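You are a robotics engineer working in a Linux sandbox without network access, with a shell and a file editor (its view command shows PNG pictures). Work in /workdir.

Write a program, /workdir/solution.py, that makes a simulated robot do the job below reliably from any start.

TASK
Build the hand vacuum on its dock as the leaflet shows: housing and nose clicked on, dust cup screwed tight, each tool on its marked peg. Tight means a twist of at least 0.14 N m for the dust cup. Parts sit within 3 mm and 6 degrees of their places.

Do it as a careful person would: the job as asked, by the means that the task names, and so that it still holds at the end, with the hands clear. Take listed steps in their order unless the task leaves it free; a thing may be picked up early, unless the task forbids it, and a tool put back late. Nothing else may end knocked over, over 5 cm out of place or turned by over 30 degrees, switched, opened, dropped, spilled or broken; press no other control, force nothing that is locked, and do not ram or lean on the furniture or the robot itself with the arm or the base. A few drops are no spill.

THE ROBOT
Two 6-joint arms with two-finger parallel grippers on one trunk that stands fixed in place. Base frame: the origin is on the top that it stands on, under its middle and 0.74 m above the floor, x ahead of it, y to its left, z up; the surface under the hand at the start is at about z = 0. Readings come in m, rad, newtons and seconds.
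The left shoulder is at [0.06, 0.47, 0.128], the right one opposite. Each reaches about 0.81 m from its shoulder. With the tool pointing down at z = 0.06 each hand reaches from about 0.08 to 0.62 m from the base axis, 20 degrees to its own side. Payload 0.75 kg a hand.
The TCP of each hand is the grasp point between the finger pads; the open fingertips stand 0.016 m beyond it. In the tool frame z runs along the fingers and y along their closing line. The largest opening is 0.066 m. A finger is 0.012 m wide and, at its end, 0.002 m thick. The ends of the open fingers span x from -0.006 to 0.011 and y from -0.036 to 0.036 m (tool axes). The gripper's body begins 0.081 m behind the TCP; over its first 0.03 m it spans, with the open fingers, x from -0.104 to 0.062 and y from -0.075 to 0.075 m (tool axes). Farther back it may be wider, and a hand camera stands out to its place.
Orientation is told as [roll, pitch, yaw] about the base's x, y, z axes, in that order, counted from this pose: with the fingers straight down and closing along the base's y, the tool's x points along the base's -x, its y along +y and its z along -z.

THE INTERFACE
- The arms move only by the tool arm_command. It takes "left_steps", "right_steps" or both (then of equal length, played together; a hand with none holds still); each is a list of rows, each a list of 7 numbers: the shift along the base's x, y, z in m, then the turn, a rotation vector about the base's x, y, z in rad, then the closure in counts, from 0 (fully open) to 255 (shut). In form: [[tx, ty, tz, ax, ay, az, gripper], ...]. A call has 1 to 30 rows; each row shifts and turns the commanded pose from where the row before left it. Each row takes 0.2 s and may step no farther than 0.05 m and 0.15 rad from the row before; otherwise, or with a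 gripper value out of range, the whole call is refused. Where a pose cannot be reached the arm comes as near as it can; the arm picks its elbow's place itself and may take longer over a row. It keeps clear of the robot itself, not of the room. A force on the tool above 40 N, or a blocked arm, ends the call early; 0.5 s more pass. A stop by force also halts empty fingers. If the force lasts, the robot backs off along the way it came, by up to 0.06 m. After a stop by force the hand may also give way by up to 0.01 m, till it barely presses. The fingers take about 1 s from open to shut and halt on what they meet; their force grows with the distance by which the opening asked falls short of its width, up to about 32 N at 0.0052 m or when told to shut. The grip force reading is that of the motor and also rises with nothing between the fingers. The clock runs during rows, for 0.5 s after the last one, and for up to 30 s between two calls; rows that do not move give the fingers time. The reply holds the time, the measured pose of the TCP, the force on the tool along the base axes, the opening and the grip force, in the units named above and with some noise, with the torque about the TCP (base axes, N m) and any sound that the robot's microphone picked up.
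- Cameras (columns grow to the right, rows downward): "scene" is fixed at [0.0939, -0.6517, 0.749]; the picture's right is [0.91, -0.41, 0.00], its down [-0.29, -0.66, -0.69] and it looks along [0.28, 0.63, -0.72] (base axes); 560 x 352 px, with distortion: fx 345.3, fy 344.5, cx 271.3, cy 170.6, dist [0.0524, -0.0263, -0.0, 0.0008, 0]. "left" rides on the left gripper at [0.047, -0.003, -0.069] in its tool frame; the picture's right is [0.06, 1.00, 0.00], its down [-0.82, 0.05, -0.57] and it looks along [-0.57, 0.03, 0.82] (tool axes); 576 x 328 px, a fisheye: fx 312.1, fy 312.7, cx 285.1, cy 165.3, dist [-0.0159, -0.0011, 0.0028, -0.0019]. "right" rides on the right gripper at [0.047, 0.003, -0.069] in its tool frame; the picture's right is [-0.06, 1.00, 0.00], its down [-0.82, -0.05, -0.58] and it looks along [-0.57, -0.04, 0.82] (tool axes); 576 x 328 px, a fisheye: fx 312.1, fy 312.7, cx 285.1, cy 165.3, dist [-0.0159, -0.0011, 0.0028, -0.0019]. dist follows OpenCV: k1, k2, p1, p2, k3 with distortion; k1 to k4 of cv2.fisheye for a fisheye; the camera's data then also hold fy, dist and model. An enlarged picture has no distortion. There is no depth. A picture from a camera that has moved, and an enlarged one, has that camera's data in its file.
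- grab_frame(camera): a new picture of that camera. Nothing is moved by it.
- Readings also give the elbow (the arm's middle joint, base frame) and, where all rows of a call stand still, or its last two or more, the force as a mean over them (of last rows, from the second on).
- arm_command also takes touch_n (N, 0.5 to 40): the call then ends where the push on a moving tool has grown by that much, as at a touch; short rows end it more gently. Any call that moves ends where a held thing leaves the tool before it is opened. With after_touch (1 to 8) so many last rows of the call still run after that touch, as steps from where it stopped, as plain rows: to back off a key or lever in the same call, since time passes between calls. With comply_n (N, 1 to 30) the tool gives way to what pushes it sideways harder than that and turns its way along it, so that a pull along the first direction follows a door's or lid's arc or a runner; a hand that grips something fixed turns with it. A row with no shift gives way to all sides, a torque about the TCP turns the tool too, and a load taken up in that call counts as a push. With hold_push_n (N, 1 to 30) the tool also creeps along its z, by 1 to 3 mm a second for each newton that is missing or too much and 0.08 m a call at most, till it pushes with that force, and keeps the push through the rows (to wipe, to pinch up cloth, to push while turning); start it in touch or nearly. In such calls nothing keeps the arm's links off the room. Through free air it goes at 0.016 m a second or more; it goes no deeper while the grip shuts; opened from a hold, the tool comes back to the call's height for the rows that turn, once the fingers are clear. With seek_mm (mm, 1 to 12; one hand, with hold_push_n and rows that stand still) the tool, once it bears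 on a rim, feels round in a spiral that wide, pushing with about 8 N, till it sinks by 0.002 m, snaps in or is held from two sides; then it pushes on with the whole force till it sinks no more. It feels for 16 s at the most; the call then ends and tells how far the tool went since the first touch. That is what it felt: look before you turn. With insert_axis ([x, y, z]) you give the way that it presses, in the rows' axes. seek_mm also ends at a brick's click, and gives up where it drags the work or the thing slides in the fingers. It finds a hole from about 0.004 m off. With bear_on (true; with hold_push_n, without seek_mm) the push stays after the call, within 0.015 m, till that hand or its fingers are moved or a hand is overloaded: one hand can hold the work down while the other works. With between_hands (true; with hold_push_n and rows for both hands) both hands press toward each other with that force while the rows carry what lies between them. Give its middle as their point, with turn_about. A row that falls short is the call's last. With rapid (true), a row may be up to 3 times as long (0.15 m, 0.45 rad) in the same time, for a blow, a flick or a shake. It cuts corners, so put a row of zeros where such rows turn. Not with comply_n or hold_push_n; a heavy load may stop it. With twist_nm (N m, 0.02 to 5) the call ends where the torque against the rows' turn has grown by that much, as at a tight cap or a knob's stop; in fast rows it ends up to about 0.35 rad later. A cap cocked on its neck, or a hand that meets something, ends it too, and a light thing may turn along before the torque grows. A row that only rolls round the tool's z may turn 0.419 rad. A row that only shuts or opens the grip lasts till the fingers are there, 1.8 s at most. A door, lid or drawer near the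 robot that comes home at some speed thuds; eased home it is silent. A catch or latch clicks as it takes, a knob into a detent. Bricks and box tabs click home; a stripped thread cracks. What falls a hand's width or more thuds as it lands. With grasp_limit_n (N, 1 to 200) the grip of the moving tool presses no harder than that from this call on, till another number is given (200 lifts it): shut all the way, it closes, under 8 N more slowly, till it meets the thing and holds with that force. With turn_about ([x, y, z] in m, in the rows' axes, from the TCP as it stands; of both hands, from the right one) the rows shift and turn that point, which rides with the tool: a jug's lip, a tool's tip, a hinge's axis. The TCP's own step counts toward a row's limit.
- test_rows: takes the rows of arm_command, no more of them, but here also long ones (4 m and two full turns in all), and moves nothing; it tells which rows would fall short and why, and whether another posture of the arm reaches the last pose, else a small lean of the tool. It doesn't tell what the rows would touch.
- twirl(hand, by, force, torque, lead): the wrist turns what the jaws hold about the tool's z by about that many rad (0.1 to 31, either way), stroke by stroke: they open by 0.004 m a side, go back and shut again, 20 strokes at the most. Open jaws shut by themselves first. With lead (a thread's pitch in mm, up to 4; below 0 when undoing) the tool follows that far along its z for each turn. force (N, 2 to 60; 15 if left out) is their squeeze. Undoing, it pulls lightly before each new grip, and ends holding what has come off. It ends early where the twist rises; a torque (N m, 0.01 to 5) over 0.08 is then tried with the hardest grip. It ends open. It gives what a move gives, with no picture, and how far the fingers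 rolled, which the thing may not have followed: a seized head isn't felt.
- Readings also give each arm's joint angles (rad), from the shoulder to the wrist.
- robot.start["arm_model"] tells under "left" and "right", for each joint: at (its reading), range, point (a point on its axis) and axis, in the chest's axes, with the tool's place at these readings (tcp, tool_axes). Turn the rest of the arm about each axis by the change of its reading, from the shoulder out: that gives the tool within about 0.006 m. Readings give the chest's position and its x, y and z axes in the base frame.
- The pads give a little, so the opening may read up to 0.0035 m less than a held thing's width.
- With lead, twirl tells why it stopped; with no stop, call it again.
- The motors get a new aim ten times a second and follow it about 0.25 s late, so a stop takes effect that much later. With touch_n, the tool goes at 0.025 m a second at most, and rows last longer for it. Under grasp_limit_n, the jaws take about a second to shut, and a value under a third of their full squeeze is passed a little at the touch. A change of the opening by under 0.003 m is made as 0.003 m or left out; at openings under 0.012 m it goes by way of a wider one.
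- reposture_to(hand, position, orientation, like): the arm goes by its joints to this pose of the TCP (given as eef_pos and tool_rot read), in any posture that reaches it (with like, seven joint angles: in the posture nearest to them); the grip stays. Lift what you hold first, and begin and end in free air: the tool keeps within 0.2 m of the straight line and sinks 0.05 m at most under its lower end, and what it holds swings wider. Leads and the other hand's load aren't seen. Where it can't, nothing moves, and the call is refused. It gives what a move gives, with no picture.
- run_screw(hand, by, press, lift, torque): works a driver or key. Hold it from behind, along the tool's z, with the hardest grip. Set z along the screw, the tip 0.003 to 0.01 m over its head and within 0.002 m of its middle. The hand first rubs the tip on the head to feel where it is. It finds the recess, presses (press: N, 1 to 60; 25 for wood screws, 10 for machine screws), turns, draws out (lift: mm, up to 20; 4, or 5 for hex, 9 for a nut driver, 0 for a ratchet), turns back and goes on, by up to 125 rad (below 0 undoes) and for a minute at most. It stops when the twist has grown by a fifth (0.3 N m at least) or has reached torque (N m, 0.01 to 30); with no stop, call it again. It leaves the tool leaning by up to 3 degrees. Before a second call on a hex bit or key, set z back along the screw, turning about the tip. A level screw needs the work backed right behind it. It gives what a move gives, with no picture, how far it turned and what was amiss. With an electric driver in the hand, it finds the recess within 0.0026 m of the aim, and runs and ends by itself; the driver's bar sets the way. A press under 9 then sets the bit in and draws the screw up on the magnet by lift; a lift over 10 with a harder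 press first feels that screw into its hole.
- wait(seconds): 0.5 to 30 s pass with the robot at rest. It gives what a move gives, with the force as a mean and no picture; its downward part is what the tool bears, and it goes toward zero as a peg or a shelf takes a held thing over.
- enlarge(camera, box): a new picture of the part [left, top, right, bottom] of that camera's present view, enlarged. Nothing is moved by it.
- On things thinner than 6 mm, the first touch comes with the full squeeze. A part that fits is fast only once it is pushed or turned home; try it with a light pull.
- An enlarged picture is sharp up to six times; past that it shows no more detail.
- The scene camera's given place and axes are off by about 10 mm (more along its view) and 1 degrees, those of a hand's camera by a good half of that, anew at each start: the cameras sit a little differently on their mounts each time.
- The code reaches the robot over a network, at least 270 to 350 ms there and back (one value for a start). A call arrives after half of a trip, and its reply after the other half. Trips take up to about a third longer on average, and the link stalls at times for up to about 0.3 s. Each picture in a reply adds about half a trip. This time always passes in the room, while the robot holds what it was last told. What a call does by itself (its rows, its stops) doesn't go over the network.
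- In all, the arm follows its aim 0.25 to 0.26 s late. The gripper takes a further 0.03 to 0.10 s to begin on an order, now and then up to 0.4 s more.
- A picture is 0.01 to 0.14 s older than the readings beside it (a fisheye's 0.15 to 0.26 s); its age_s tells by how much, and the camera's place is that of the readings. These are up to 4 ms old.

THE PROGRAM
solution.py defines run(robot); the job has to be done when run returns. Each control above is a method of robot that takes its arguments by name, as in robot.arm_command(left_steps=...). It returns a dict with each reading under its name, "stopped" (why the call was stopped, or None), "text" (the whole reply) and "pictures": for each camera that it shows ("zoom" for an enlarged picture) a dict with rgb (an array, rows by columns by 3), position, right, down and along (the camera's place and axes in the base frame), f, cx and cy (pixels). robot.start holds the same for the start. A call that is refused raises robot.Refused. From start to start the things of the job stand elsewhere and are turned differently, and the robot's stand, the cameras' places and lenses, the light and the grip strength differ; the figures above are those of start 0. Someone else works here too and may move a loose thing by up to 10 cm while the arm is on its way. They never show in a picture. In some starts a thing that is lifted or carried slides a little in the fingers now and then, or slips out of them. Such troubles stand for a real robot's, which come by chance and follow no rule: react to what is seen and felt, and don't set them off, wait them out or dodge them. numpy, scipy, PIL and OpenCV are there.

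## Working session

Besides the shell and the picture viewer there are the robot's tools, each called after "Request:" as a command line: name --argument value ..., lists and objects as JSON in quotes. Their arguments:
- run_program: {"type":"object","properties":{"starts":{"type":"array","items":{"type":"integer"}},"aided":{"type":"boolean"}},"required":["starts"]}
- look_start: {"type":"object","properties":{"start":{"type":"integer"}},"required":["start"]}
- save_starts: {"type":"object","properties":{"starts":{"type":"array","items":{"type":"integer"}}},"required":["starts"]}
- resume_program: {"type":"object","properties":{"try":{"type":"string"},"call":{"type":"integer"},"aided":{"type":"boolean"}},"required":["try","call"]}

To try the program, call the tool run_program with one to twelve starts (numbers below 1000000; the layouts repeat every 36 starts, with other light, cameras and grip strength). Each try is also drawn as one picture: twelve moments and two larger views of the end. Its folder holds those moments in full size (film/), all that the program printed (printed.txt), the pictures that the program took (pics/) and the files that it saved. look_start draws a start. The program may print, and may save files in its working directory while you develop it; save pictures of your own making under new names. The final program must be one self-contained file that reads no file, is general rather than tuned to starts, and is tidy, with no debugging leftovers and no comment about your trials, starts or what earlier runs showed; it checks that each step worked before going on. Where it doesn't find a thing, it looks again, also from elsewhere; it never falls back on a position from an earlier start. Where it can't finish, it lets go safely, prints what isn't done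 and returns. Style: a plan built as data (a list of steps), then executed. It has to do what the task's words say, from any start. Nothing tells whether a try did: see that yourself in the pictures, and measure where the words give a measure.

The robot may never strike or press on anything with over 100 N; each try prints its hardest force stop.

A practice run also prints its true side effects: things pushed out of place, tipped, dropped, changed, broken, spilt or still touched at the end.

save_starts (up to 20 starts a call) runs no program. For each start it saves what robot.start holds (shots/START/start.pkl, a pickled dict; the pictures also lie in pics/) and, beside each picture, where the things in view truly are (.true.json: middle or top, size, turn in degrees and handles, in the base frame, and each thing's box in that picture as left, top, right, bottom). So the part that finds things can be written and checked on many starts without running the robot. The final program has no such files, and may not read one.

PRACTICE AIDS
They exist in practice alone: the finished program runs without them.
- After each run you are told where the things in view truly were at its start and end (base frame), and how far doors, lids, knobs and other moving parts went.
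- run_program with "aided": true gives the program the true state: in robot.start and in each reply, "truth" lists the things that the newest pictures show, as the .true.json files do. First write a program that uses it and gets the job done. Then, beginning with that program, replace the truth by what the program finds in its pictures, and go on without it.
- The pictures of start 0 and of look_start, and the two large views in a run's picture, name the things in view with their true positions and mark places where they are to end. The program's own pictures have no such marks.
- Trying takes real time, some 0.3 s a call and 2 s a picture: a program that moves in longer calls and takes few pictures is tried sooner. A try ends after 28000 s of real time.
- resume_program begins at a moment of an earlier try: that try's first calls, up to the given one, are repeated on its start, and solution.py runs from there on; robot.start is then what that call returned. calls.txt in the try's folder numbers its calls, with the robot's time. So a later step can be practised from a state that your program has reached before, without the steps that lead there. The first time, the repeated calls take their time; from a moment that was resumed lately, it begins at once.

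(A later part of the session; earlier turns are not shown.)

```bash
cd /workdir; cat src/d_arm.py src/j_hands.py
```

```text
# ---------------------------------------------------------------- an arm

STIFFNESS = np.array([100.0, 228, 187, 102, 131, 33])  # N m per rad
FRICTION = np.array([4.3, 10, 8, 1.2, 1.3, 5]) * 1e-3  # rad that a joint trails its aim
STICKING = np.array([6, 8, 8, 0, 0, 12]) * 1e-3  # rad below which a step is lost, or jumps
SAG = np.array([0, 0.04, 0.025, 0.058, 0.035, 0])  # rad that the arm's weight takes per m of lever
LEVERS = np.array([0.55, 0.55, 0.45, 0.25, 0.25, 0.12])  # m that the hand sweeps per rad
TOOL_DOWN = np.diag([-1.0, 1, -1])
FRAME = np.array([576, 328])


class Arm:
    def __init__(self, cell, name):
        self.cell, self.name, self.side = cell, name, 1 if name == 'left' else -1
        picture = cell.robot.start['pictures'][name]
        self.lens = {key: picture[key] for key in ('f', 'cx', 'cy')}
        axes = turn(turn_of(np.c_[picture['right'], picture['down'], picture['along']]))
        self.offsets = np.zeros(6)
        self.mount = self.given_mount = invert(self.pose) @ pose(picture['position'], axes)
        self.aim, self.aim_known = self.readings, False
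        self.way, self.trim = np.zeros(6), np.zeros(6)
        self.closure, self.grip, self.load, self.grasp = 0, None, None, None
        self.claimed = np.zeros((0, 6))  # postures that the other arm must leave room for

    @property
    def readings(self):
        return np.delete(self.cell.state[self.name + '_joint angles'], 2)

    @property
    def joints(self):
        return self.readings + self.offsets

    @property
    def pose(self):
        return forward(self.side, self.joints)

    @property
    def opening(self):
        return self.cell.state[self.name + '_grip_width']

    @property
    def wrench(self):
        state = self.cell.state
        return np.r_[state.get(self.name + '_mean force', state[self.name + '_contact_force']),
                     state[self.name + '_moment']]

    @property
    def other(self):
        return next(arm for arm in self.cell.arms if arm is not self)

    @property
    def grips(self):
        return self.closure == 255

    @property
    def cargo(self):
        """Corners of what the hand holds, in the tool frame."""
        return carry(invert(self.grasp), self.load.shape.corners) if self.load else NOTHING

    def outline(self):
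        shape = Group([(fingers(self.opening), pose()), (PALM, pose())])
        return Thing(self.name, shape, self.pose)

    def balls(self, q, opening, cargo=NOTHING):
        """Centres and radii of balls that cover the fingers, the cargo and the arm."""
        tool, elbow, wrist, _ = links(self.side, q)
        rest = np.vstack([cargo, PALM_BALLS[:, :3]])
        hand = np.concatenate([carry(tool, finger_points(opening)), carry(tool, rest)], -2)
        part = np.linspace(0.2, 1, 5)[:, None]
        limbs = [a[..., None, :] + part * (b - a)[..., None, :]
                 for a, b in ((wrist, elbow), (elbow, shoulder(self.side)))]
        radii = np.r_[np.zeros(hand.shape[-2] - len(PALM_BALLS)), PALM_BALLS[:, 3], [0.042] * 10]
        return np.concatenate([hand] + limbs, -2), radii

    def aim_for(self, q, push=0):
        """What to ask of the motors, so that the arm comes to these angles and pushes down so hard."""
        give = -jacobian(self.side, q)[2] * (push / STIFFNESS - SAG)
        return q - self.offsets + give + self.way * FRICTION + self.trim

    def send(self, aims, hold=2, **options):
        """Leads the motors through these joint angles."""
        rows = []
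        for aim in aims:
            step = gap(forward(self.side, aim), forward(self.side, self.aim))
            count = int(max(norm(step[:3]) / 0.049, norm(step[3:]) / 0.149)) + 1
            rows += [[*(step / count).tolist(), self.closure]] * count
            self.aim = aim
        rows += [[0, 0, 0, 0, 0, 0, self.closure]] * hold
        for first in range(0, len(rows), 30):
            steps = {self.name + '_steps': rows[first:first + 30]}
            reply = self.cell.call('arm_command', **steps, **options)
            self.aim_known &= 'out of reach' not in reply['text']
            if reply['stopped']:
                for arm in self.cell.arms:
                    arm.way, arm.aim_known = np.zeros(6), False
                    arm.aim = arm.aim_for(arm.joints)
                raise Stopped(f"the {self.name} arm was stopped: {reply['stopped']}")

    def follow(self, route, speed=0.2, hold=2, push=0, **options):
        """Moves smoothly through joint angles, at up to this many metres a second."""
        route = np.vstack([self.joints, route])
        route = np.vstack([route[:1]] + [np.linspace(a, b, int(abs(b - a).max() / 0.05) + 2)[1:]
                                         for a, b in zip(route, route[1:])])
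        tool = forward(self.side, route)
        turns = turn_of(tool[1:, :3, :3] @ tool[:-1, :3, :3].transpose(0, 2, 1))
        lengths = np.r_[0, np.cumsum(1e-9 + np.max([
            norm(np.diff(tool[:, :3, 3], axis=0)), 0.32 * norm(turns),
            0.25 * abs(np.diff(route, axis=0)).max(1)], 0))]
        count = int(lengths[-1] / (0.2 * speed) + 2)
        pace = np.minimum(np.minimum(np.arange(count) + 1, np.arange(count, 0, -1)), 2)
        if lengths[-1] > 0.06:
            self.trim = np.zeros(6)
        aims, last, self.way = [], route[0], np.zeros(6)
        for mark in np.cumsum(pace) / pace.sum() * lengths[-1]:
            q = np.array([np.interp(mark, lengths, column) for column in route.T])
            moves = abs(q - last) > 0.7e-3
            self.way, last = np.where(moves, np.sign(q - last), self.way), np.where(moves, q, last)
            aims.append(self.aim_for(q, push))
        self.send(aims, hold, **options)
        if len(aims) > 5: log('      follow', self.name, len(aims), ((self.joints - route[-1]) * 1e3).round(0))  #DEV

    def line(self, goal):
        """Joint angles along the straight way to a pose."""
        start = self.pose
        step = gap(goal, start)
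        count = int(max(norm(step[:3]) / 0.01, norm(step[3:]) / 0.06)) + 1
        return inverse(self.side, np.array([nudged(start, step * k / count, start[:3, 3])
                                            for k in range(1, count + 1)]))

    def slide(self, goal, speed=0.08, hold=2, **options):
        route = self.line(goal)
        if not reachable(route).all():
            raise NoWay(f'the {self.name} arm does not reach')
        self.follow(route, speed, hold, **options)

    def ease(self, goal, point=ORIGIN, hold=1):
        """Brings a point of the tool to a near goal. The wrist makes up for joints that would stick."""
        q, exact, weights = self.joints, inverse(self.side, goal), 1 / spread(0.3, 2, 0.7, 2)
        if not reachable(exact):
            raise NoWay(f'the {self.name} arm does not reach')
        free = abs(exact - q) >= STICKING
        for _ in range(3):
            slopes = jacobian(self.side, q, point) * weights[:, None]
            error = gap(goal, forward(self.side, q), point) * weights
            q[free] += np.linalg.lstsq(slopes[:, free], error, rcond=None)[0]
        self.follow([q], 0.04, hold)
        return q

    def settle(self, goal, point=ORIGIN, within=(0.5, 2.5, 1.2), rounds=3):
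        """Eases to a goal in free air till the point is within (mm across, mm up, degrees) of it."""
        for attempt in range(rounds + 1):
            error = gap(goal, self.pose, point)
            log('     settle', (error * np.repeat([1e3, 1 / DEG], 3)).round(1))  #DEV
            if attempt == rounds or (abs(error) < spread(*within, 3)).all():
                break
            missed = self.ease(goal, point, hold=2) - self.joints
            self.trim[3:5] += np.clip(missed[3:5], -4e-3, 4e-3)
        if norm(error[:2]) > 4 * MM or abs(error[2]) > 6 * MM:
            raise Trouble(f'something holds the {self.name} arm back')

    def relax(self):
        """Stops pushing."""
        self.follow([self.joints], hold=1)

    def reset_aim(self):
        """Tells the robot the whole commanded pose, which rows only shift. Needs free air."""
        aim = self.aim_for(self.joints)
        T = forward(self.side, aim)
        angles = Rotation.from_matrix(T[:3, :3] @ TOOL_DOWN).as_euler('xyz')
        try:
            self.cell.call('reposture_to', hand=self.name, position=T[:3, 3].tolist(),
                           orientation=angles.tolist(), like=np.insert(aim, 2, 0).tolist())
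            self.aim, self.aim_known = aim, True
        except NoWay:
            self.aim, self.aim_known = aim, False

    def jaws(self, opening, force=200):
        self.closure = int(np.clip((WIDEST - opening) / WIDEST * 255, 0, 255))
        self.send([], hold=1, grasp_limit_n=force)

    def picture(self, point=None, half=None):
        """An enlarged picture that spans so far round a point, or the middle of the view."""
        middle, size = np.array([self.lens['cx'], FRAME[1] / 2]), FRAME[1] / 2
        if half:
            v = local(self.pose @ self.mount, point)
            angle = np.arctan2(norm(v[:2]), v[2])
            size = np.clip(self.lens['f'] * np.arctan2(half, norm(v)), 30, 190)
            middle = (self.lens['cx'], self.lens['cy']) + self.lens['f'] * angle * unit(v[:2])
        halves = np.minimum(size, FRAME / 2)
        middle = np.clip(middle, halves, FRAME - halves)
        box = np.r_[middle - halves, middle + halves].tolist()
        return View(self.cell.call('enlarge', camera=self.name, box=box)['pictures']['zoom'], self)


# ---------------------------------------------------------------- taking and leaving

STRIDE = 10 * MM  # shorter steps get lost in the joints' friction
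BEARING = 5  # N by which the load on the tool grows where a part is set on something
TIGHT = 0.26  # N m of twist as the wrists read it, which is up to 0.08 too much


class Hands:
    """Takes parts, carries them and lets them go."""

    def __init__(self, cell, eyes):
        self.cell, self.eyes = cell, eyes

    def reach_for(self, arm, thing, grip):
        """Brings the open fingers round a thing, after a last look at it from close by."""
        q = inverse(arm.side, backed(thing.pose @ grip.pose, RUN_UP * np.c_[[1, 1.3, 1.6]]))
        room = np.nan_to_num(self.cell.clearance(arm, q, alone=True), nan=-1)
        self.cell.travel(arm, q[np.argmax(np.minimum(room, 6 * MM))])
        arm.jaws(grip.opening)
        before = thing.pose  #DEV
        view, others = arm.picture(thing.centre, 0.06), self.eyes.others()
        score = locate(view, thing, spread(1.5, 1, 0.5, 1.5), others, scales=(1, 1, 2))
        log('reach', thing.name, arm.name, 'score', round(score, 2), 'share', round(certainty(view, thing), 2), (gap(thing.pose, before, thing.shape.middle) * np.repeat([1e3, 1 / DEG], 3)).round(1))  #DEV
        keep('take ' + thing.name, view, [thing], others)  #DEV
        if score < MET:
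            raise Trouble(f'the {thing.name} is no longer where it was')
        arm.grip = grip
        arm.slide(backed(thing.pose @ grip.pose, 25 * MM), 0.1, hold=0)
        arm.slide(thing.pose @ grip.pose, 0.05, touch_n=15)
        arm.settle(thing.pose @ grip.pose, within=(1.2, 1.5, 2), rounds=2)

    @staticmethod
    def shut(arm, thing):
        arm.jaws(0, SOFT.get(thing.name, 200))
        log('  shut', arm.opening, 'for', arm.grip.width, arm.cell.state[arm.name + '_grasp_force'])  #DEV
        if abs(arm.opening - arm.grip.width) > (14 if thing.name in SOFT else 7) * MM:
            raise Trouble(f'the fingers missed the {thing.name}')

    def take(self, arm, thing, grip):
        self.reach_for(arm, thing, grip)
        self.shut(arm, thing)
        arm.load, arm.grasp = thing, grip.pose
        self.lift(arm)
        self.eyes.look_in_hand(arm)

    def lift(self, arm, least=LIFT):
        """Raises what the hand holds straight up till it is clear of all round it."""
        goals = shifted(arm.pose, np.outer(np.arange(least, 0.13, 0.01), UP))
        q = inverse(arm.side, goals)
        if reachable(q).any():
            room = self.cell.clearance(arm, q[reachable(q)], alone=True)
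            arm.slide(goals[reachable(q)][np.argmax(np.minimum(room, 10 * MM))], 0.06)

    def let_go(self, arm):
        """Opens the fingers and draws them away."""
        if arm.load:
            arm.load.shape = PARTS[arm.load.name]
        arm.load, arm.claimed = None, arm.claimed[:0]
        arm.jaws(max(arm.grip.opening, arm.opening + 8 * MM))
        arm.grip, arm.aim_known = None, False
        self.cell.withdraw(arm)

    def carry_over(self, arm, places, rise, bothers=0):
        """Brings the held part to some height over that one of the places which suits the arm best."""
        tools = places @ arm.grasp
        costs = hardship(self.cell, arm, arm.load, tools, np.full(len(tools), arm.grip.opening), rise) + bothers
        costs += 0.1 * np.nan_to_num(norm((inverse(arm.side, tools) - arm.joints) * LEVERS))
        log('  over', costs.min().round(2))  #DEV
        for k in np.argsort(costs)[:min(4, np.isfinite(costs).sum())]:
            with suppress(NoWay):
                self.cell.travel(arm, inverse(arm.side, shifted(tools[k], rise * UP)))
                return places[k]
        raise NoWay(f'the {arm.load.name} cannot be set down with this grip')

    @staticmethod
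    def sink(arm, place, entry, beyond):
        """Lowers the held part to its entry, then in strides till it bears. Returns its height over the place."""
        goal, foot, free = place @ arm.grasp, invert(arm.grasp)[:3, 3], arm.wrench[2]
        first = entry + 1.5 * MM
        for stop in np.linspace(first, -beyond, int((first + beyond) / STRIDE + 0.7) + 1):
            arm.ease(shifted(goal, stop * UP), foot, hold=2)
            log('    sink', round(stop * 1e3, 1), 'off', (gap(arm.load.pose, place) * np.repeat([1e3, 1 / DEG], 3)).round(1), arm.wrench.round(2))  #DEV
            if arm.wrench[2] - free > BEARING and gap(arm.load.pose, place)[2] > stop + 1.5 * MM:
                break
        height = gap(arm.load.pose, place)[2]
        arm.relax()
        return height

    def tighten(self, arm, thing, angle):
        """Turns a thing in strokes of this angle, in steps that shorten as the twist grows. Tells if it got tight."""
        turns = about(2, -np.arange(0, angle + DEG, 5 * DEG))
        arc, twist = inverse(arm.side, level(thing.pose) @ pose(axes=turns) @ arm.grip.pose), 0
        for _ in range(int(20 / angle)):
            self.shut(arm, thing)
            rest = arc[1:]
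            while len(rest) and twist < TIGHT:
                piece, rest = np.split(rest, [3 if twist < 0.12 else 1])
                arm.follow(piece, 0.16, hold=0, push=4)
                twist = (arm.wrench[5] - arm.other.wrench[5]) / 2
                log('    turn', len(rest), round(twist, 2), 'off', (gap(arm.pose @ invert(arm.grip.pose), thing.pose) * np.repeat([1e3, 1 / DEG], 3)).round(1), arm.wrench.round(2), arm.other.wrench.round(2), self.cell.heard)  #DEV
            arm.relax()
            if twist >= TIGHT:
                return True
            arm.jaws(arm.grip.opening)
            arm.follow(arc[::-1], 0.2)
        return False

    def has_room(self, arm, place):
        """Whether the hand, as it now holds the part, stays clear of all else with the part in this place."""
        return self.cell.clearance(arm, inverse(arm.side, place @ arm.grasp)[None], cargo=NOTHING, alone=True) > 0

    def set_down(self, arm, places, bothers):
        """Stands or lays the held part on one of the places, turned about its axis as suits the arm."""
        turned = np.concatenate([spun(place, PARTS[arm.load.name]) for place in places])
        for _ in range(3):
            place = self.carry_over(arm, turned, LIFT, np.repeat(bothers, len(turned) // len(places)))
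            with suppress(Unseen):
                self.eyes.look_in_hand(arm)
            if self.has_room(arm, place):
                arm.slide(shifted(place, 15 * MM * UP) @ arm.grasp, 0.06)
                self.sink(arm, place, 3 * MM, 6 * MM)
                return self.let_go(arm)
        raise NoWay(f'the {arm.load.name} keeps sliding in the fingers')

    def put_aside(self, arm):
        """Sets the held part down at a free spot: standing or lying, else as it is held."""
        part = arm.load
        bothers, places = zip(*((bother, down.pose) for bother, down in resting_places(self.cell, part)))
        with suppress(NoWay):
            return self.set_down(arm, places, bothers)
        axes = about(2, np.arange(12) * np.pi / 6) @ part.pose[:3, :3]
        places = np.array([resting(part.name, own, spot, self.cell.floors).pose
                           for spot in free_spots(self.cell, part) for own in axes])
        for height in (0, 6 * MM, 14 * MM):
            with suppress(NoWay):
                return self.set_down(arm, shifted(places, height * UP), np.zeros(len(places)))
        raise NoWay(f'the {part.name} cannot be set down')

    def free(self, arm):
        """Leaves the hand empty and away from what it has touched."""
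        if arm.load:
            self.cell.call('wait', seconds=1.5)
            if arm.opening > 0.4 * arm.grip.width:
                self.lift(arm, least=10 * MM)
                with suppress(Unseen):
                    self.eyes.look_in_hand(arm)
                return self.put_aside(arm)
            arm.load.pose = resting(arm.load.name, arm.load.pose[:3, :3], arm.load.centre, self.cell.floors).pose
        if arm.grip:
            self.let_go(arm)
        elif arm.opening < 15 * MM:
            self.cell.withdraw(arm)
            arm.jaws(WIDEST)

    def shove(self, thing):
        """Pushes a part out of a spot where no grip reaches it."""
        arm, start, end = plan_shove(self.cell, thing)
        self.cell.park(arm)
        arm.jaws(SHUT)
        self.cell.travel(arm, inverse(arm.side, backed(start, RUN_UP)))
        arm.slide(start, 0.05, touch_n=15)
        arm.settle(start, within=(2, 1.5, 3), rounds=2)
        arm.slide(end, 0.025, touch_n=15)
        thing.pose = shifted(thing.pose, SHOVE * unit(gap(end, start)[:3]))
        self.free(arm)
```

```bash
cd /workdir; cat src/k_job.py
```

```text
# ---------------------------------------------------------------- the job

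@dataclass(eq=False)
class Step:
    """A method of the job, and what it works on. Lengths are in millimetres."""
    action: str
    part: str = ''
    base: str = ''
    place: tuple = (0, 0, 0)  # of the part's foot, in the frame of the base
    depth: float = 0  # how far over its place the part first meets the assembly
    rest: float = 0  # how far over its place it may come to rest before it is clicked or screwed home
    drop: float = 0  # how far over its place the fingers must let it go

    @property
    def entry(self):
        """How far the hand lowers the part after that has met the assembly, in metres."""
        return (self.depth - self.drop) * MM

    @property
    def rise(self):
        return self.entry + HEADROOM

    def __str__(self):
        return ACTIONS[self.action].format(**vars(self))


ACTIONS = {'survey': 'find the dock and the parts', 'secure': 'keep the parts from rolling off the board',
           'put': 'put the {part} on the {base}', 'click': 'click the {part} home',
           'screw': 'screw the {part} tight', 'review': 'look over the work'}
PLAN = [
    Step('survey'),
    Step('secure'),
    Step('put', 'battery handle', 'dock', SOCKET_AT / MM, depth=18),
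    Step('put', 'fan motor', 'battery handle', (0, 0, 58), depth=12),
    Step('put', 'motor housing', 'battery handle', (0, 0, 58), depth=38, rest=2),
    Step('click', 'motor housing'),
    Step('put', 'foam filter', 'motor housing', (0, 0, 48), depth=34, drop=12),
    Step('put', 'pleated filter', 'motor housing', (0, 0, 70), depth=12),
    Step('put', 'mesh shroud', 'motor housing', (0, 0, 59.5), depth=47),
    Step('put', 'dust cup', 'motor housing', (0, 0, 48), depth=63, rest=11),
    Step('screw', 'dust cup'),
    Step('put', 'nose cone', 'dust cup', (0, 0, 75), depth=12, rest=2),
    Step('click', 'nose cone'),
    Step('put', 'slot nozzle', 'dock', PEGS_AT[0] / MM, depth=18),
    Step('put', 'dusting brush', 'dock', PEGS_AT[1] / MM, depth=18),
    Step('put', 'wide nozzle', 'dock', PEGS_AT[2] / MM, depth=18),
    Step('review'),
]
PUTTING = {step.part: step for step in PLAN if step.action == 'put'}
TOWER = list(PUTTING)[:8]  # the parts of the vacuum itself, from the bottom up
MOST_SETBACKS = 16
ROLL = 20 * MM  # how far a lying part may roll by itself
HEADROOM, HOVER = 22 * MM, 11 * MM  # heights over the assembly at which a part arrives and is lined up


class Job:
    """Carries out the plan. A step that fails raises Trouble, and is begun again after a look round."""

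    def __init__(self, robot):
        self.cell = Cell(robot)
        self.eyes = Eyes(self.cell)
        self.hands = Hands(self.cell, self.eyes)
        self.things, self.done = self.cell.things, set()

    @property
    def left(self):
        return [step for step in PLAN if step not in self.done]

    @property
    def built(self):
        return [name for name, step in PUTTING.items() if step in self.done]

    @property
    def loose(self):
        return [name for name in PUTTING if name not in self.built]

    def is_fast(self, name):
        return any(step.part == name and step.action != 'put' for step in self.done)

    def carry_out(self):
        shaken = False
        while self.left and self.cell.setbacks < MOST_SETBACKS:
            try:
                if shaken:
                    self.recover()
                step, shaken = self.left[0], False
                log('=====', step); dev.checkpoint(self, step)  #DEV
                getattr(self, step.action)(step)
                self.done.add(step)
                print('Done:', step)
            except (Trouble, ValueError, LookupError) as trouble:
                print('Setback:', trouble)
                log('##### TROUBLE', trouble); dev.trouble()  #DEV
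                self.cell.setbacks, shaken = self.cell.setbacks + 1, True
            if self.cell.heard.rfind('pop') > self.cell.heard.rfind('snap'):
                print('A click has come undone.')
                self.done, self.cell.heard = {step for step in self.done if step.action != 'click'}, ''

    def recover(self):
        for arm in self.cell.arms:
            self.hands.free(arm)
        if self.done:
            self.check_assembly()

    def clear_hands(self):
        for move, arm in itertools.product((self.hands.free, self.cell.park), self.cell.arms):
            with suppress(Trouble):
                move(arm)

    # ------------------------------------------------------------ the assembly as it is seen

    def seat(self, step):
        base = level(self.things['dock'].pose) if step.base == 'dock' else self.seat(PUTTING[step.base])
        return base @ pose(np.array(step.place) * MM)

    def release(self, step):
        """Where the part is when the fingers let it go."""
        return shifted(self.seat(step), UP * step.drop * MM)

    def measure(self, step, own, side):
        """How far two pictures show the part from its seat. The assembly is taken to be where it is seen."""
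        part, dock, seat = self.things[step.part], self.things['dock'], self.seat(step)
        names = TOWER[:TOWER.index(step.part)] if step.base != 'dock' else []
        members = [(PARTS[name], invert(seat) @ self.seat(PUTTING[name])) for name in names]
        base = Thing(step.base, Group(members or [(DOCK, invert(seat) @ dock.pose)]), seat)
        self.eyes.compare(own, side, part, base, self.eyes.others(step.part, *names or ['dock']))
        entry = 0.5 * step.depth * MM * UP
        move = np.r_[gap(base.pose, seat, entry)[:3], 0, 0, 0 if names else wrap(yaw(base.pose) - yaw(seat))]
        for name in {'dock', *self.built} & set(self.things) - {step.part}:
            self.things[name].pose = nudged(self.things[name].pose, move, seat[:3, 3])
        error = gap(part.pose, self.seat(step))[:3]
        log('   error', (error * 1e3).round(1), 'lean', round(lean(part.pose) / DEG, 1), 'yaw', round(wrap(yaw(part.pose) - yaw(self.seat(step)), np.pi) / DEG, 1))  #DEV
        return error

    def watch(self, arm, step, point, half):
        """Brings the other hand's camera to look at the joint from the side."""
        along, things = unit(arm.pose[:3, 1] * (1, 1, 0)), [self.things[step.part], self.things[step.base]]
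        return self.eyes.sight(arm.other, point, half, NEAR, FLAT, things=things,
                               liking=lambda rays: 2 * abs(rays[:, 2] + 0.45) + 0.5 * abs(abs(rays @ along) - 0.7))

    def sits(self, step, own, side, unsure=2):
        """Whether two pictures show the part in its place, where it may be so many mm higher or lower than thought."""
        part, rest = self.things[step.part], 0 if self.is_fast(step.part) else step.rest
        locate(own, part, spread(1.5, unsure, 1.5, 1.5), self.eyes.others())
        error, seat = self.measure(step, own, side), self.seat(step)
        twist = 0 if part.shape.round else abs(wrap(yaw(part.pose) - yaw(seat), np.pi))
        if norm(error[:2]) > 4 * MM or not -4 < error[2] / MM < rest + 4 or max(lean(part.pose), twist) > 4.5 * DEG:
            return False
        part.pose = shifted(seat, UP * np.clip(error[2], 0, rest * MM))
        return True

    def stands(self, step):
        """Whether a part is in its place, after two looks if need be. Raises Unseen if it is not even near."""
        seen, shape = None, PARTS[step.part]
        slope = -0.6 if shape.round else -0.9  # of the line of sight
        for again in (0, 1):
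            part = self.things[step.part] = Thing(step.part, shape, self.seat(step))
            point = carry(part.pose, shape.middle / 2) + again * UP * step.depth / 3 * MM
            views = self.eyes.two_sights(point, 0.075, NEAR[1 + again:], np.r_[FLAT[1:], STEEP[4:]],
                                         lambda rays: 2 * abs(rays[:, 2] - slope), [part])
            if again and (guess := perched(views, part, step.depth * MM)).share > 0.3:
                part.pose = guess.thing.pose
            with suppress(Unseen):
                if self.sits(step, *views):
                    return True
                seen = part
        del self.things[step.part]
        if not seen:
            raise Unseen(f'the {step.part} is not on the {step.base}')
        self.things[step.part] = seen
        return False

    def check_assembly(self):
        """Finds the dock again, and looks from the top down which parts are in their places."""
        self.eyes.find_dock(self.built)
        covered = False
        for name, step in reversed(PUTTING.items()):
            part, seat = self.things.get(name), self.seat(step)
            if part and norm((part.centre - seat[:3, 3])[:2]) > 25 * MM:
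                continue
            if covered and name in TOWER:
                self.things.setdefault(name, Thing(name, PARTS[name], seat))
                self.done.add(step)
                continue
            self.done.discard(step)
            with suppress(Unseen):
                if self.stands(step) or self.is_fast(name):
                    self.done.add(step)
                covered = name in TOWER
            if step not in self.done: log('##### NOT IN PLACE', name, covered)  #DEV

    # ------------------------------------------------------------ the actions

    def survey(self, step):
        sure = self.eyes.survey()
        for name in PARTS:
            if name not in sure:
                with suppress(Trouble):
                    self.eyes.find(name, self.loose)

    def review(self, step):
        self.check_assembly()
        if self.left != [step]:
            raise Trouble('the work has come apart')

    def secure(self, step):
        """Moves parts that might roll off the board to its free spots, the nearest to its edge first."""
        leeways = {name: leeway(self.things[name], self.things['board']) for name in self.loose if name in self.things}
        log('leeways', {k: round(v * 1e3) for k, v in leeways.items() if v < 1})  #DEV
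        for name in sorted(leeways, key=leeways.get):
            if leeways[name] < ROLL and self.cell.setbacks < 2:
                self.fetch(PUTTING[name], direct=False)

    def fetch(self, step, direct=True):
        """Takes a part. Returns the arm if its grip suits the part's place, else sets the part down for a new one."""
        part = self.eyes.find(step.part, self.loose)
        try:
            move = plan_move(self.cell, part, self.release(step), step.rise, direct)
        except NoWay:
            return self.hands.shove(part)
        log('plan', round(move.cost, 2), move.arm.name, 'tilt', round(np.arccos(-move.grip.pose[2, 2]) / DEG), 'direct' if move.place is None else move.place[:3, 3])  #DEV
        self.done, self.cell.heard = {other for other in self.done if other.part != step.part}, ''
        self.hands.take(move.arm, part, move.grip)
        return move.arm if move.place is None else self.hands.set_down(move.arm, [move.place], [0])

    def put(self, step):
        for _ in range(5):
            if arm := self.fetch(step):
                places = spun(self.release(step), PARTS[step.part])
                return self.put_on(arm, step, self.hands.carry_over(arm, places, step.rise))
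        raise Trouble(f'no grip on the {step.part} suits its place')

    def put_on(self, arm, step, place):
        """Lines the held part up by sight, lowers it into its place and lets it go."""
        part = arm.load
        point, half = self.seat(step)[:3, 3] + UP * (0.7 * step.depth + 8) * MM, (45 + 0.6 * step.depth) * MM
        tool, entry = place @ arm.grasp, step.entry
        claimed = inverse(arm.side, np.array([tool, backed(tool, RUN_UP), shifted(tool, UP * entry)]))
        arm.claimed = claimed[reachable(claimed)]
        arm.slide(shifted(tool, (entry + HOVER) * UP), 0.05)
        side = self.watch(arm, step, point, half)
        for attempt in range(6):
            place = self.line_up(arm, step, place, entry, side, point, half)
            dither = about(2, 2.4 * attempt) @ (0.6 * MM * np.sqrt(attempt), 0, 0)
            short = self.hands.sink(arm, shifted(place, dither), entry, 0 if step.drop else 3 * MM)
            log('  short', round(short * 1e3, 1), self.cell.heard)  #DEV
            if short < (step.rest + 6 + step.drop / 2) * MM:
                break
            entry = min(short, entry)
            arm.slide(shifted(place, (entry + HOVER) * UP) @ arm.grasp, 0.04)
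            side = arm.other.picture(point, half)
        else:
            raise Trouble(f'the {step.part} does not go into its place')
        self.hands.let_go(arm)
        part.pose = shifted(part.pose, -UP * (short + step.drop * MM - np.clip(short, 0, step.rest * MM)))
        self.inspect(arm, step, 2 + step.rest / 4)

    def line_up(self, arm, step, place, entry, side, point, half):
        """Brings the held part over its seat, a stride above its entry. Returns the place as now seen."""
        for attempt in range(3):
            error = self.measure(step, self.eyes.look_in_hand(arm), side)
            arm.grasp = invert(arm.load.pose) @ arm.pose
            if lean(arm.load.pose) > 15 * DEG:
                raise Trouble(f'the {step.part} has swung round in the fingers')
            seats = spun(self.release(step), PARTS[step.part])
            place = min(seats, key=lambda T: abs(wrap(yaw(T) - yaw(place))))
            twist = abs(wrap(yaw(arm.load.pose) - yaw(place))) * (not arm.load.shape.round)
            low = gap(arm.load.pose, place)[2] < entry + HOVER / 2
            if attempt == 2 or norm(error[:2]) < 4 * MM and max(lean(arm.load.pose), twist) < 3.5 * DEG and not low:
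                break
            arm.ease(shifted(place, (entry + HOVER) * UP) @ arm.grasp, invert(arm.grasp)[:3, 3], hold=2)
            side = arm.other.picture(point, half)
        if not self.hands.has_room(arm, place):
            raise Trouble(f'the {step.part} has slid too far in the fingers')
        return place

    def inspect(self, arm, step, unsure):
        """Looks with both hands at a part that the one has just let go."""
        part = self.things[step.part]
        point = carry(part.pose, part.shape.middle / 2)
        if not self.sits(step, arm.picture(part.centre, 0.07), arm.other.picture(point, 0.075), unsure):
            raise Trouble(f'the {step.part} does not sit in its place')

    def click(self, step):
        """Presses with the fingertips on the assembly's topmost ledge, ever harder, till it snaps."""
        if 'snap' in self.cell.heard:
            return
        top = copy(self.things[[name for name in self.built if name in LEDGES][-1]])
        kinds = pressing_grips(top.name)
        arm, grip = easiest_grip(self.cell, self.cell.arms, top, kinds, 0.3 * kinds.tilts)
        self.hands.reach_for(arm, top, grip)
        self.hands.shut(arm, top)
        goal = arm.pose
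        for push in (8, 13, 18, 22, 26, 30, 33):
            arm.slide(shifted(goal, UP * (arm.pose[2, 3] - goal[2, 3])), hold=2, push=push)
            log('    press', push, 'off', (gap(arm.pose, goal) * np.repeat([1e3, 1 / DEG], 3)).round(1), arm.wrench.round(2), self.cell.heard)  #DEV
            if 'snap' in self.cell.heard or arm.pose[2, 3] < goal[2, 3] - 10 * MM:
                break
        arm.relax()
        self.hands.let_go(arm)
        if 'snap' not in self.cell.heard:
            raise Trouble(f'the {step.part} does not click')
        self.things[step.part].pose = self.seat(PUTTING[step.part])

    def screw(self, step):
        """Turns the part clockwise, stroke by stroke, while the other hand holds its base."""
        putting = PUTTING[step.part]
        part, base = copy(self.things[step.part]), copy(self.things[putting.base])
        arm, kinds = self.cell.nearer_arm(part.centre), grips(base.name)
        flat = np.where((kinds.tilts > 55 * DEG) & (kinds.tilts < 95 * DEG), 1 - np.sin(kinds.tilts), np.inf)
        holder, hold = easiest_grip(self.cell, [arm.other], base, kinds, flat)
        self.hands.reach_for(holder, base, hold)
        self.hands.shut(holder, base)
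        grip, angle = plan_stroke(self.cell, arm, part)
        self.hands.reach_for(arm, part, grip)
        tight = self.hands.tighten(arm, part, angle)
        self.hands.let_go(arm)
        self.hands.let_go(holder)
        if not tight:
            raise Trouble(f'the {step.part} does not get tight')
        self.things[step.part].pose = self.seat(putting)
        self.inspect(arm, putting, 2)
        if gap(self.things[step.part].pose, self.seat(putting))[2] > 3 * MM:
            raise Trouble(f'the {step.part} has jammed short of its place')
        self.things[step.part].pose = self.seat(putting)


def run(robot):
    job = Job(robot)
    dev.resume(job, globals())  #DEV
    try:
        job.carry_out()
    finally:
        dev.ending()  #DEV
        job.clear_hands()
        for step in job.left:
            print('Not done:', step)
```

```bash
cd /workdir; cat src/i_eyes.py src/f_calibration.py
```

```text
# ---------------------------------------------------------------- looking

SWEEP = [(0.47, 0.33), (0.33, 0.45), (0.2, 0.33), (0.36, 0.2), (0.18, 0.1), (0.34, 0.0)]
STEEP, FLAT = np.arange(0.6, 1.5, 0.12), np.arange(0.3, 1.0, 0.15)  # elevations of a camera
NEAR, HIGH = (0.19, 0.23, 0.28, 0.34), (0.42, 0.46, 0.38, 0.34, 0.3)  # its distances, the best first


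class Eyes:
    """Keeps what the cell knows of the things up to date."""

    def __init__(self, cell):
        self.cell, self.things = cell, cell.things

    def others(self, *but):
        """The things that may hide another."""
        return self.cell.obstacles(['board', 'unknown', *but])

    def sight(self, arm, point, half, distances, elevations, liking, things=()):
        """A picture of the point from where little hides the things. `liking` prices each line of sight."""
        q, choices = self.cell.viewpoints(arm, point, distances, elevations)
        eyes = (forward(arm.side, q) @ arm.mount)[:, :3, 3]
        costs = (liking(unit(point - eyes)) + 5 * abs(choices[:, 2] - distances[0]) + 0.4 * strain(q)
                 + 0.3 * norm((q - arm.joints) * LEVERS) + self.cell.whim(len(q)))
        order = np.argsort(costs)[:20]
        if things:
            spots = np.vstack([carry(thing.pose, thing.shape.corners) for thing in things])
            spots = spots[norm(spots - point) < half]
            blockers = self.others(*(thing.name for thing in things)) + [arm.other.outline()] * arm.other.grips
            costs[order] += [3 * hidden(spots, eye, blockers).mean() for eye in eyes[order]]
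        for k in sorted(order, key=costs.__getitem__)[:5]:
            with suppress(NoWay):
                self.cell.travel(arm, q[k])
                return arm.picture(point, half)
        raise NoWay(f'the {arm.name} camera gets no view')

    def two_sights(self, point, half, distances, elevations, liking=lambda rays: 0, things=()):
        """Pictures of the point from two different sides."""
        arm = self.cell.nearer_arm(point)
        first = self.sight(arm, point, half, distances, elevations, liking, things)

        def elsewhere(rays):
            return liking(rays) + 5 * np.maximum(rays @ unit(point - first.eye) - 0.65, 0)

        return [first, self.sight(arm, point, half, distances, elevations, elsewhere, things)]

    def sweep(self, arm, elevation=1.25):
        """Pictures of the arm's half of the table."""
        views = []
        for x, y in SWEEP:
            point = np.array([x, y * arm.side, 0.02])
            ahead = pointing(np.arctan2(*(point - shoulder(arm.side))[1::-1]), np.pi / 2 - elevation)[:, 2]
            with suppress(NoWay):
                views.append(self.sight(arm, point, None, HIGH, STEEP, lambda rays: 1.5 * norm(rays - ahead)))
                keep('raw', views[-1])  #DEV
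        return views

    def survey(self):
        """Calibrates the arms, and finds the board, the leaflet, the dock and the parts. Names those beyond doubt."""
        cell, views, dock = self.cell, [], None
        for arm in cell.arms:
            arm.reset_aim()
            cell.park(arm)
        calibration = Calibration(cell)
        for arm in cell.arms:
            views += self.sweep(arm, 1.25 - 0.15 * (cell.setbacks % 3))
            if not dock:
                view, dock = find_dock(views[::-1])
                calibration.add(view, dock, dock.pose)
            calibration.look_round(arm, dock)
        cell.park(cell.arms[-1])
        for view in views:
            view.recalibrate()
        board = find_upright(views, 'board', BOARD, (0.33, 0, 0), 0.06, 0.14)
        leaflet = find_upright(views, 'leaflet', LEAFLET, board.pose[:3, 3] + (0.28, 0, 0), 0.06, 0.14)
        self.things.clear()
        self.things.update(board=board, dock=dock, leaflet=leaflet)
        guesses = find_parts(views, list(PARTS), self.others(), [board])
        self.things.update({guess.thing.name: guess.thing for guess in guesses})
        log('found', [(g.thing.name[:4], round(float(g.share), 2)) for g in guesses]); dev.check(self.things)  #DEV
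        return [thing.name for thing, _, share in guesses if share > 0.4 and ground(thing.centre, [board])]

    def close_up(self, name, loose):
        """Finds out from two sides exactly how a part lies. Tells whether it is there at all."""
        thing, known, floors = self.things[name], self.others(name), self.cell.floors
        spot, axis = np.r_[thing.centre[:2], TABLE[0, 2]], thing.pose[:3, 2]
        try:
            views = self.two_sights(thing.centre, 0.075, NEAR, STEEP, things=[thing],
                                    liking=lambda rays: abs(rays[:, 2] + 0.8) + 0.8 * abs(abs(rays @ axis) - 0.65))
        finally:
            del self.things[name]
        guesses = [refine(views, thing, flat=False), *explain(views, spot, [name], known, floors)]
        if ranked(guesses)[0].share < 0.45:
            guesses += explain(views, spot, [other for other in loose if other != name], known, floors)
        log('look', name, [(g.thing.name[:4], int(g.evidence), round(float(g.share), 2), int(lean(g.thing.pose) / DEG)) for g in ranked(guesses)[:6]])  #DEV
        thing, _, share = ranked(guesses)[0]
        scores = fit(views, [thing], [spread(2, 2, 3, 5)], known, reaches=(8, 6, 4, 3, 2, 1.5))
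        for view in views:
            align_mouth(view, thing)
        for view in views: keep('look ' + name, view, [thing], known)  #DEV
        log('  fit', scores.round(2), thing.centre, round(lean(thing.pose) / DEG, 1))  #DEV
        if share > (0.3 if thing.name == name else 0.5) and scores.min() > MET:
            if thing.name == 'foam filter' and lean(thing.pose) > 120 * DEG:
                thing.pose = thing.pose @ pose(2 * thing.shape.middle, about(0, np.pi))
            self.things[thing.name] = thing
        return name in self.things

    def find(self, name, loose):
        """Finds a loose part exactly: where it was, else round there, else anywhere on the table."""
        last, wrong = self.things.get(name), []
        if last and self.close_up(name, loose):
            return self.things[name]
        for elevation in [None] * bool(last) + [1.25, 0.9]:
            if elevation:
                views = [view for arm in self.cell.arms for view in self.sweep(arm, elevation)]
            else:
                views = self.two_sights(np.r_[last.centre[:2], 0.02], 0.22, HIGH[2:], STEEP[3:])
                for view in views: keep('round', view)  #DEV
            for _ in range(2):
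                found = find_parts(views, [name], self.others() + wrong, self.cell.floors)
                log('search', name, elevation, [(g.thing.centre, g.share) for g in found])  #DEV
                if not found:
                    break
                self.things[name] = found[0].thing
                wrong.append(found[0].thing)
                if self.close_up(name, loose):
                    return self.things[name]
        raise Trouble(f'the {name} is nowhere to be seen')

    def find_dock(self, built):
        """Finds the dock anew, and takes what is built on it to have gone along."""
        dock, others = self.things['dock'], self.others('dock')
        for distances in (HIGH[3:], HIGH):
            views = self.two_sights(dock.centre, 0.55 * distances[0], distances, STEEP[2:])
            seen = dock.at(dock.pose)
            if locate(views[1], seen, spread(3, 1.5, 0.5, 1.5), others) < WELL_MET:
                _, seen = find_dock(views)
                others = self.others('dock', *built)
            seen.pose = pose((*seen.pose[:2, 3], dock.pose[2, 3]), about(2, yaw(seen.pose)))
            search(views, seen, spread(3, 1.5, 0.3, 1.5), others)
            scores = fit(views, [seen], [spread(3, 1.5, 0.3, 1.5)], others)
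            log('dock again', scores.round(2), (gap(seen.pose, dock.pose) * np.repeat([1e3, 1 / DEG], 3)).round(1))  #DEV
            for view in views: keep('dock again', view, [seen], others)  #DEV
            if scores.min() > MET:
                shift = level(seen.pose) @ invert(dock.pose)
                for name in ('dock', *built):
                    self.things[name].pose = shift @ self.things[name].pose
                return
        raise Trouble('the dock is not to be seen')

    def look_in_hand(self, arm):
        """Measures how the part sits in the fingers."""
        part, view = arm.load, arm.picture()
        if part.name in SOFT:
            share = np.clip((arm.opening + MM) / arm.grip.width, 0.7, 1)
            part.shape = Squashed(PARTS[part.name], arm.grasp[:3, 1], share)
        taken, unsure, others = part.at(part.pose), spread(2.5, 2.5, 4, 2), self.others()
        score = locate(view, part, unsure, others)
        for swung in swings(view, arm.pose, taken, others) if score < WELL_MET else ():
            own = locate(view, swung, unsure, others, scales=[1])
            if own > max(score + 0.1, WELL_MET):
                part.pose, score = swung.pose, own
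        log('  in hand', round(score, 2), 'moved', (gap(invert(arm.pose) @ part.pose, invert(arm.grasp), part.shape.middle) * np.repeat([1e3, 1 / DEG], 3)).round(1), 'width', arm.opening)  #DEV
        keep('hand ' + part.name, view, [part], self.others())  #DEV
        if score < MET:
            raise Unseen(f'the {part.name} is not in the fingers as it was taken')
        arm.grasp = invert(part.pose) @ arm.pose
        return view

    def compare(self, own, side, part, base, others):
        """Fits a part and its base to two pictures. The first has the say on where the part is."""
        seen, unsure, priors = part.at(part.pose), spread(2, 1.5, 0.5, 0.7), [part.pose, base.pose]
        locate(side, seen, unsure, [base, *others], scales=(1, 1.5, 3))
        side.pose = shifted(side.pose, part.centre - seen.centre)
        for scale in (1, 1.5, 3):
            part.pose, base.pose = priors
            search([own, side], base, scale * unsure, [part, *others])
            scores = fit([own, side], [part, base], [spread(1, 1, 1.5, 0.2), scale * unsure], others, priors=priors)
            log('  compare', scores.round(2).tolist(), 'base moved', ((base.pose - priors[1])[:3, 3] * 1e3).round(1), 'lean', round(lean(base.pose) / DEG, 1))  #DEV
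            if scores[:, 1].min() > MET:
                break
        keep('own ' + part.name, own, [part, base], others); keep('side ' + part.name, side, [part, base], others)  #DEV
        if scores[:, 1].min() < MET:
            raise Unseen(f'the {part.name} or its place is not where it should be seen')


# ---------------------------------------------------------------- calibration

def mount_from_fingers(arm):
    """Where the camera sits on the hand, from a picture of the fingers."""
    for attempt in range(4):
        arm.jaws((46 + 4 * attempt) * MM)
        view = arm.picture()
        view.blockers = []
        tries = [Thing('fingers', fingers(arm.opening), arm.pose) for _ in range(3)]
        scores = [locate(view, thing, spread(6, 6, 0.8, 0.8), scales=[1]) for thing in tries]
        log('fingers', arm.name, np.round(scores, 2))  #DEV
        keep('fingers', view, [tries[np.argmax(scores)]], opening=arm.opening)  #DEV
        if max(scores) > 0.5:
            arm.jaws(WIDEST)
            return invert(tries[np.argmax(scores)].pose) @ view.pose
        arm.follow([arm.joints + (0.1, 0, 0, 0, 0, 0.3)])
    raise Trouble(f'the {arm.name} camera does not see its fingers')


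class Calibration:
    """Joint offsets and camera mounts of both arms, from many sights of the dock."""

    def __init__(self, cell):
        self.cell, self.sights = cell, []
        self.by_fingers = [mount_from_fingers(arm) for arm in cell.arms]
        for arm, mount in zip(cell.arms, self.by_fingers):
            arm.mount = mount

    def add(self, view, dock, start):
        """Takes in that the view shows the dock at the pose `start`, and solves anew."""
        self.sights.append((view.arm, view.readings, invert(view.pose) @ start))
        arms = self.cell.arms

        def unpack(x):
            mounts = [nudged(arm.given_mount, step, arm.given_mount[:3, 3])
                      for arm, step in zip(arms, x[12:24].reshape(2, 6))]
            place = pose((*(start[:2, 3] + x[24:26]), BOARD_TOP), about(2, yaw(start) + x[26]))
            return x[:12].reshape(2, 6), mounts, place

        def misfit(x):
            offsets, mounts, place = unpack(x)
            terms = [offsets.ravel() / np.tile([1, 0.5, 0.5, 2.5, 2, 2], 2) / DEG,
                     x[12:24] / np.tile(spread(6, 6, 0.6, 0.6), 2)]
            terms += [gap(invert(seen), invert(mount)) / spread(0.5, 0.6, 0.4, 0.4)
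                      for seen, mount in zip(self.by_fingers, mounts)]
            for arm, readings, seen in self.sights:
                k = arms.index(arm)
                error = gap(forward(arm.side, readings + offsets[k]) @ mounts[k] @ seen, place)
                terms.append(error / spread(0.6, 0.7, 0.2, 0.15))
            return np.concatenate(terms)

        x, trust = np.zeros(27), 1
        for _ in range(6):
            x -= np.linalg.lstsq((approx_fprime(x, misfit, 1e-6).T * trust).T, misfit(x) * trust, rcond=None)[0]
            trust = (1 + (misfit(x) / 2.5) ** 2) ** -0.25
        offsets, mounts, dock.pose = unpack(x)
        for arm, own, mount in zip(arms, offsets, mounts):
            arm.offsets, arm.mount = own, mount
        log('  calib', np.degrees(offsets).round(1).tolist(), dock.pose[:2, 3], np.degrees(yaw(dock.pose)).round(1), 'worst', abs(misfit(x)[24:]).max().round(1))  #DEV

    def look_round(self, arm, dock, wanted=5):
        """Looks at the dock from postures that differ as much as they can."""
        q, _ = self.cell.viewpoints(arm, dock.centre, (0.27, 0.32, 0.38), np.arange(0.5, 1.5, 0.15),
                                    rolls=(-0.6, 0, 0.6))
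        weights, taken = np.array([3, 2, 2, 1, 1.5, 0.5]), [arm.joints]
        for _ in range(wanted + 4):
            sights = sum(sight[0] is arm for sight in self.sights)
            if sights >= wanted:
                return
            novelty = cdist(q * weights, taken * weights).min(1)
            taken.append(q[np.argmax(novelty - 0.45 * norm((q - arm.joints) * weights))])
            try:
                self.cell.travel(arm, taken[-1])
            except NoWay:
                continue
            view = arm.picture(dock.centre, 0.17 if sights < 2 else 0.14)
            unsure = (spread(14, 10, 2.5, 2.5), spread(5, 5, 1.5, 1.5), spread(2.5, 2.5, 0.6, 0.6))
            tries = [dock.at(dock.pose) for _ in range(3 if sights < 2 else 1)]
            scores = [locate(view, thing, unsure[min(sights, 2)], scales=[1]) for thing in tries]
            log('dock', arm.name, np.round(scores, 2), (gap(tries[np.argmax(scores)].pose, dock.pose) * np.repeat([1e3, 1 / DEG], 3)).round(1))  #DEV
            keep('dock', view, [tries[np.argmax(scores)]])  #DEV
            if max(scores) > 0.3:
                self.add(view, dock, tries[np.argmax(scores)].pose)
        if sights < 3:
            raise Trouble(f'the {arm.name} camera sees too little of the dock')
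```

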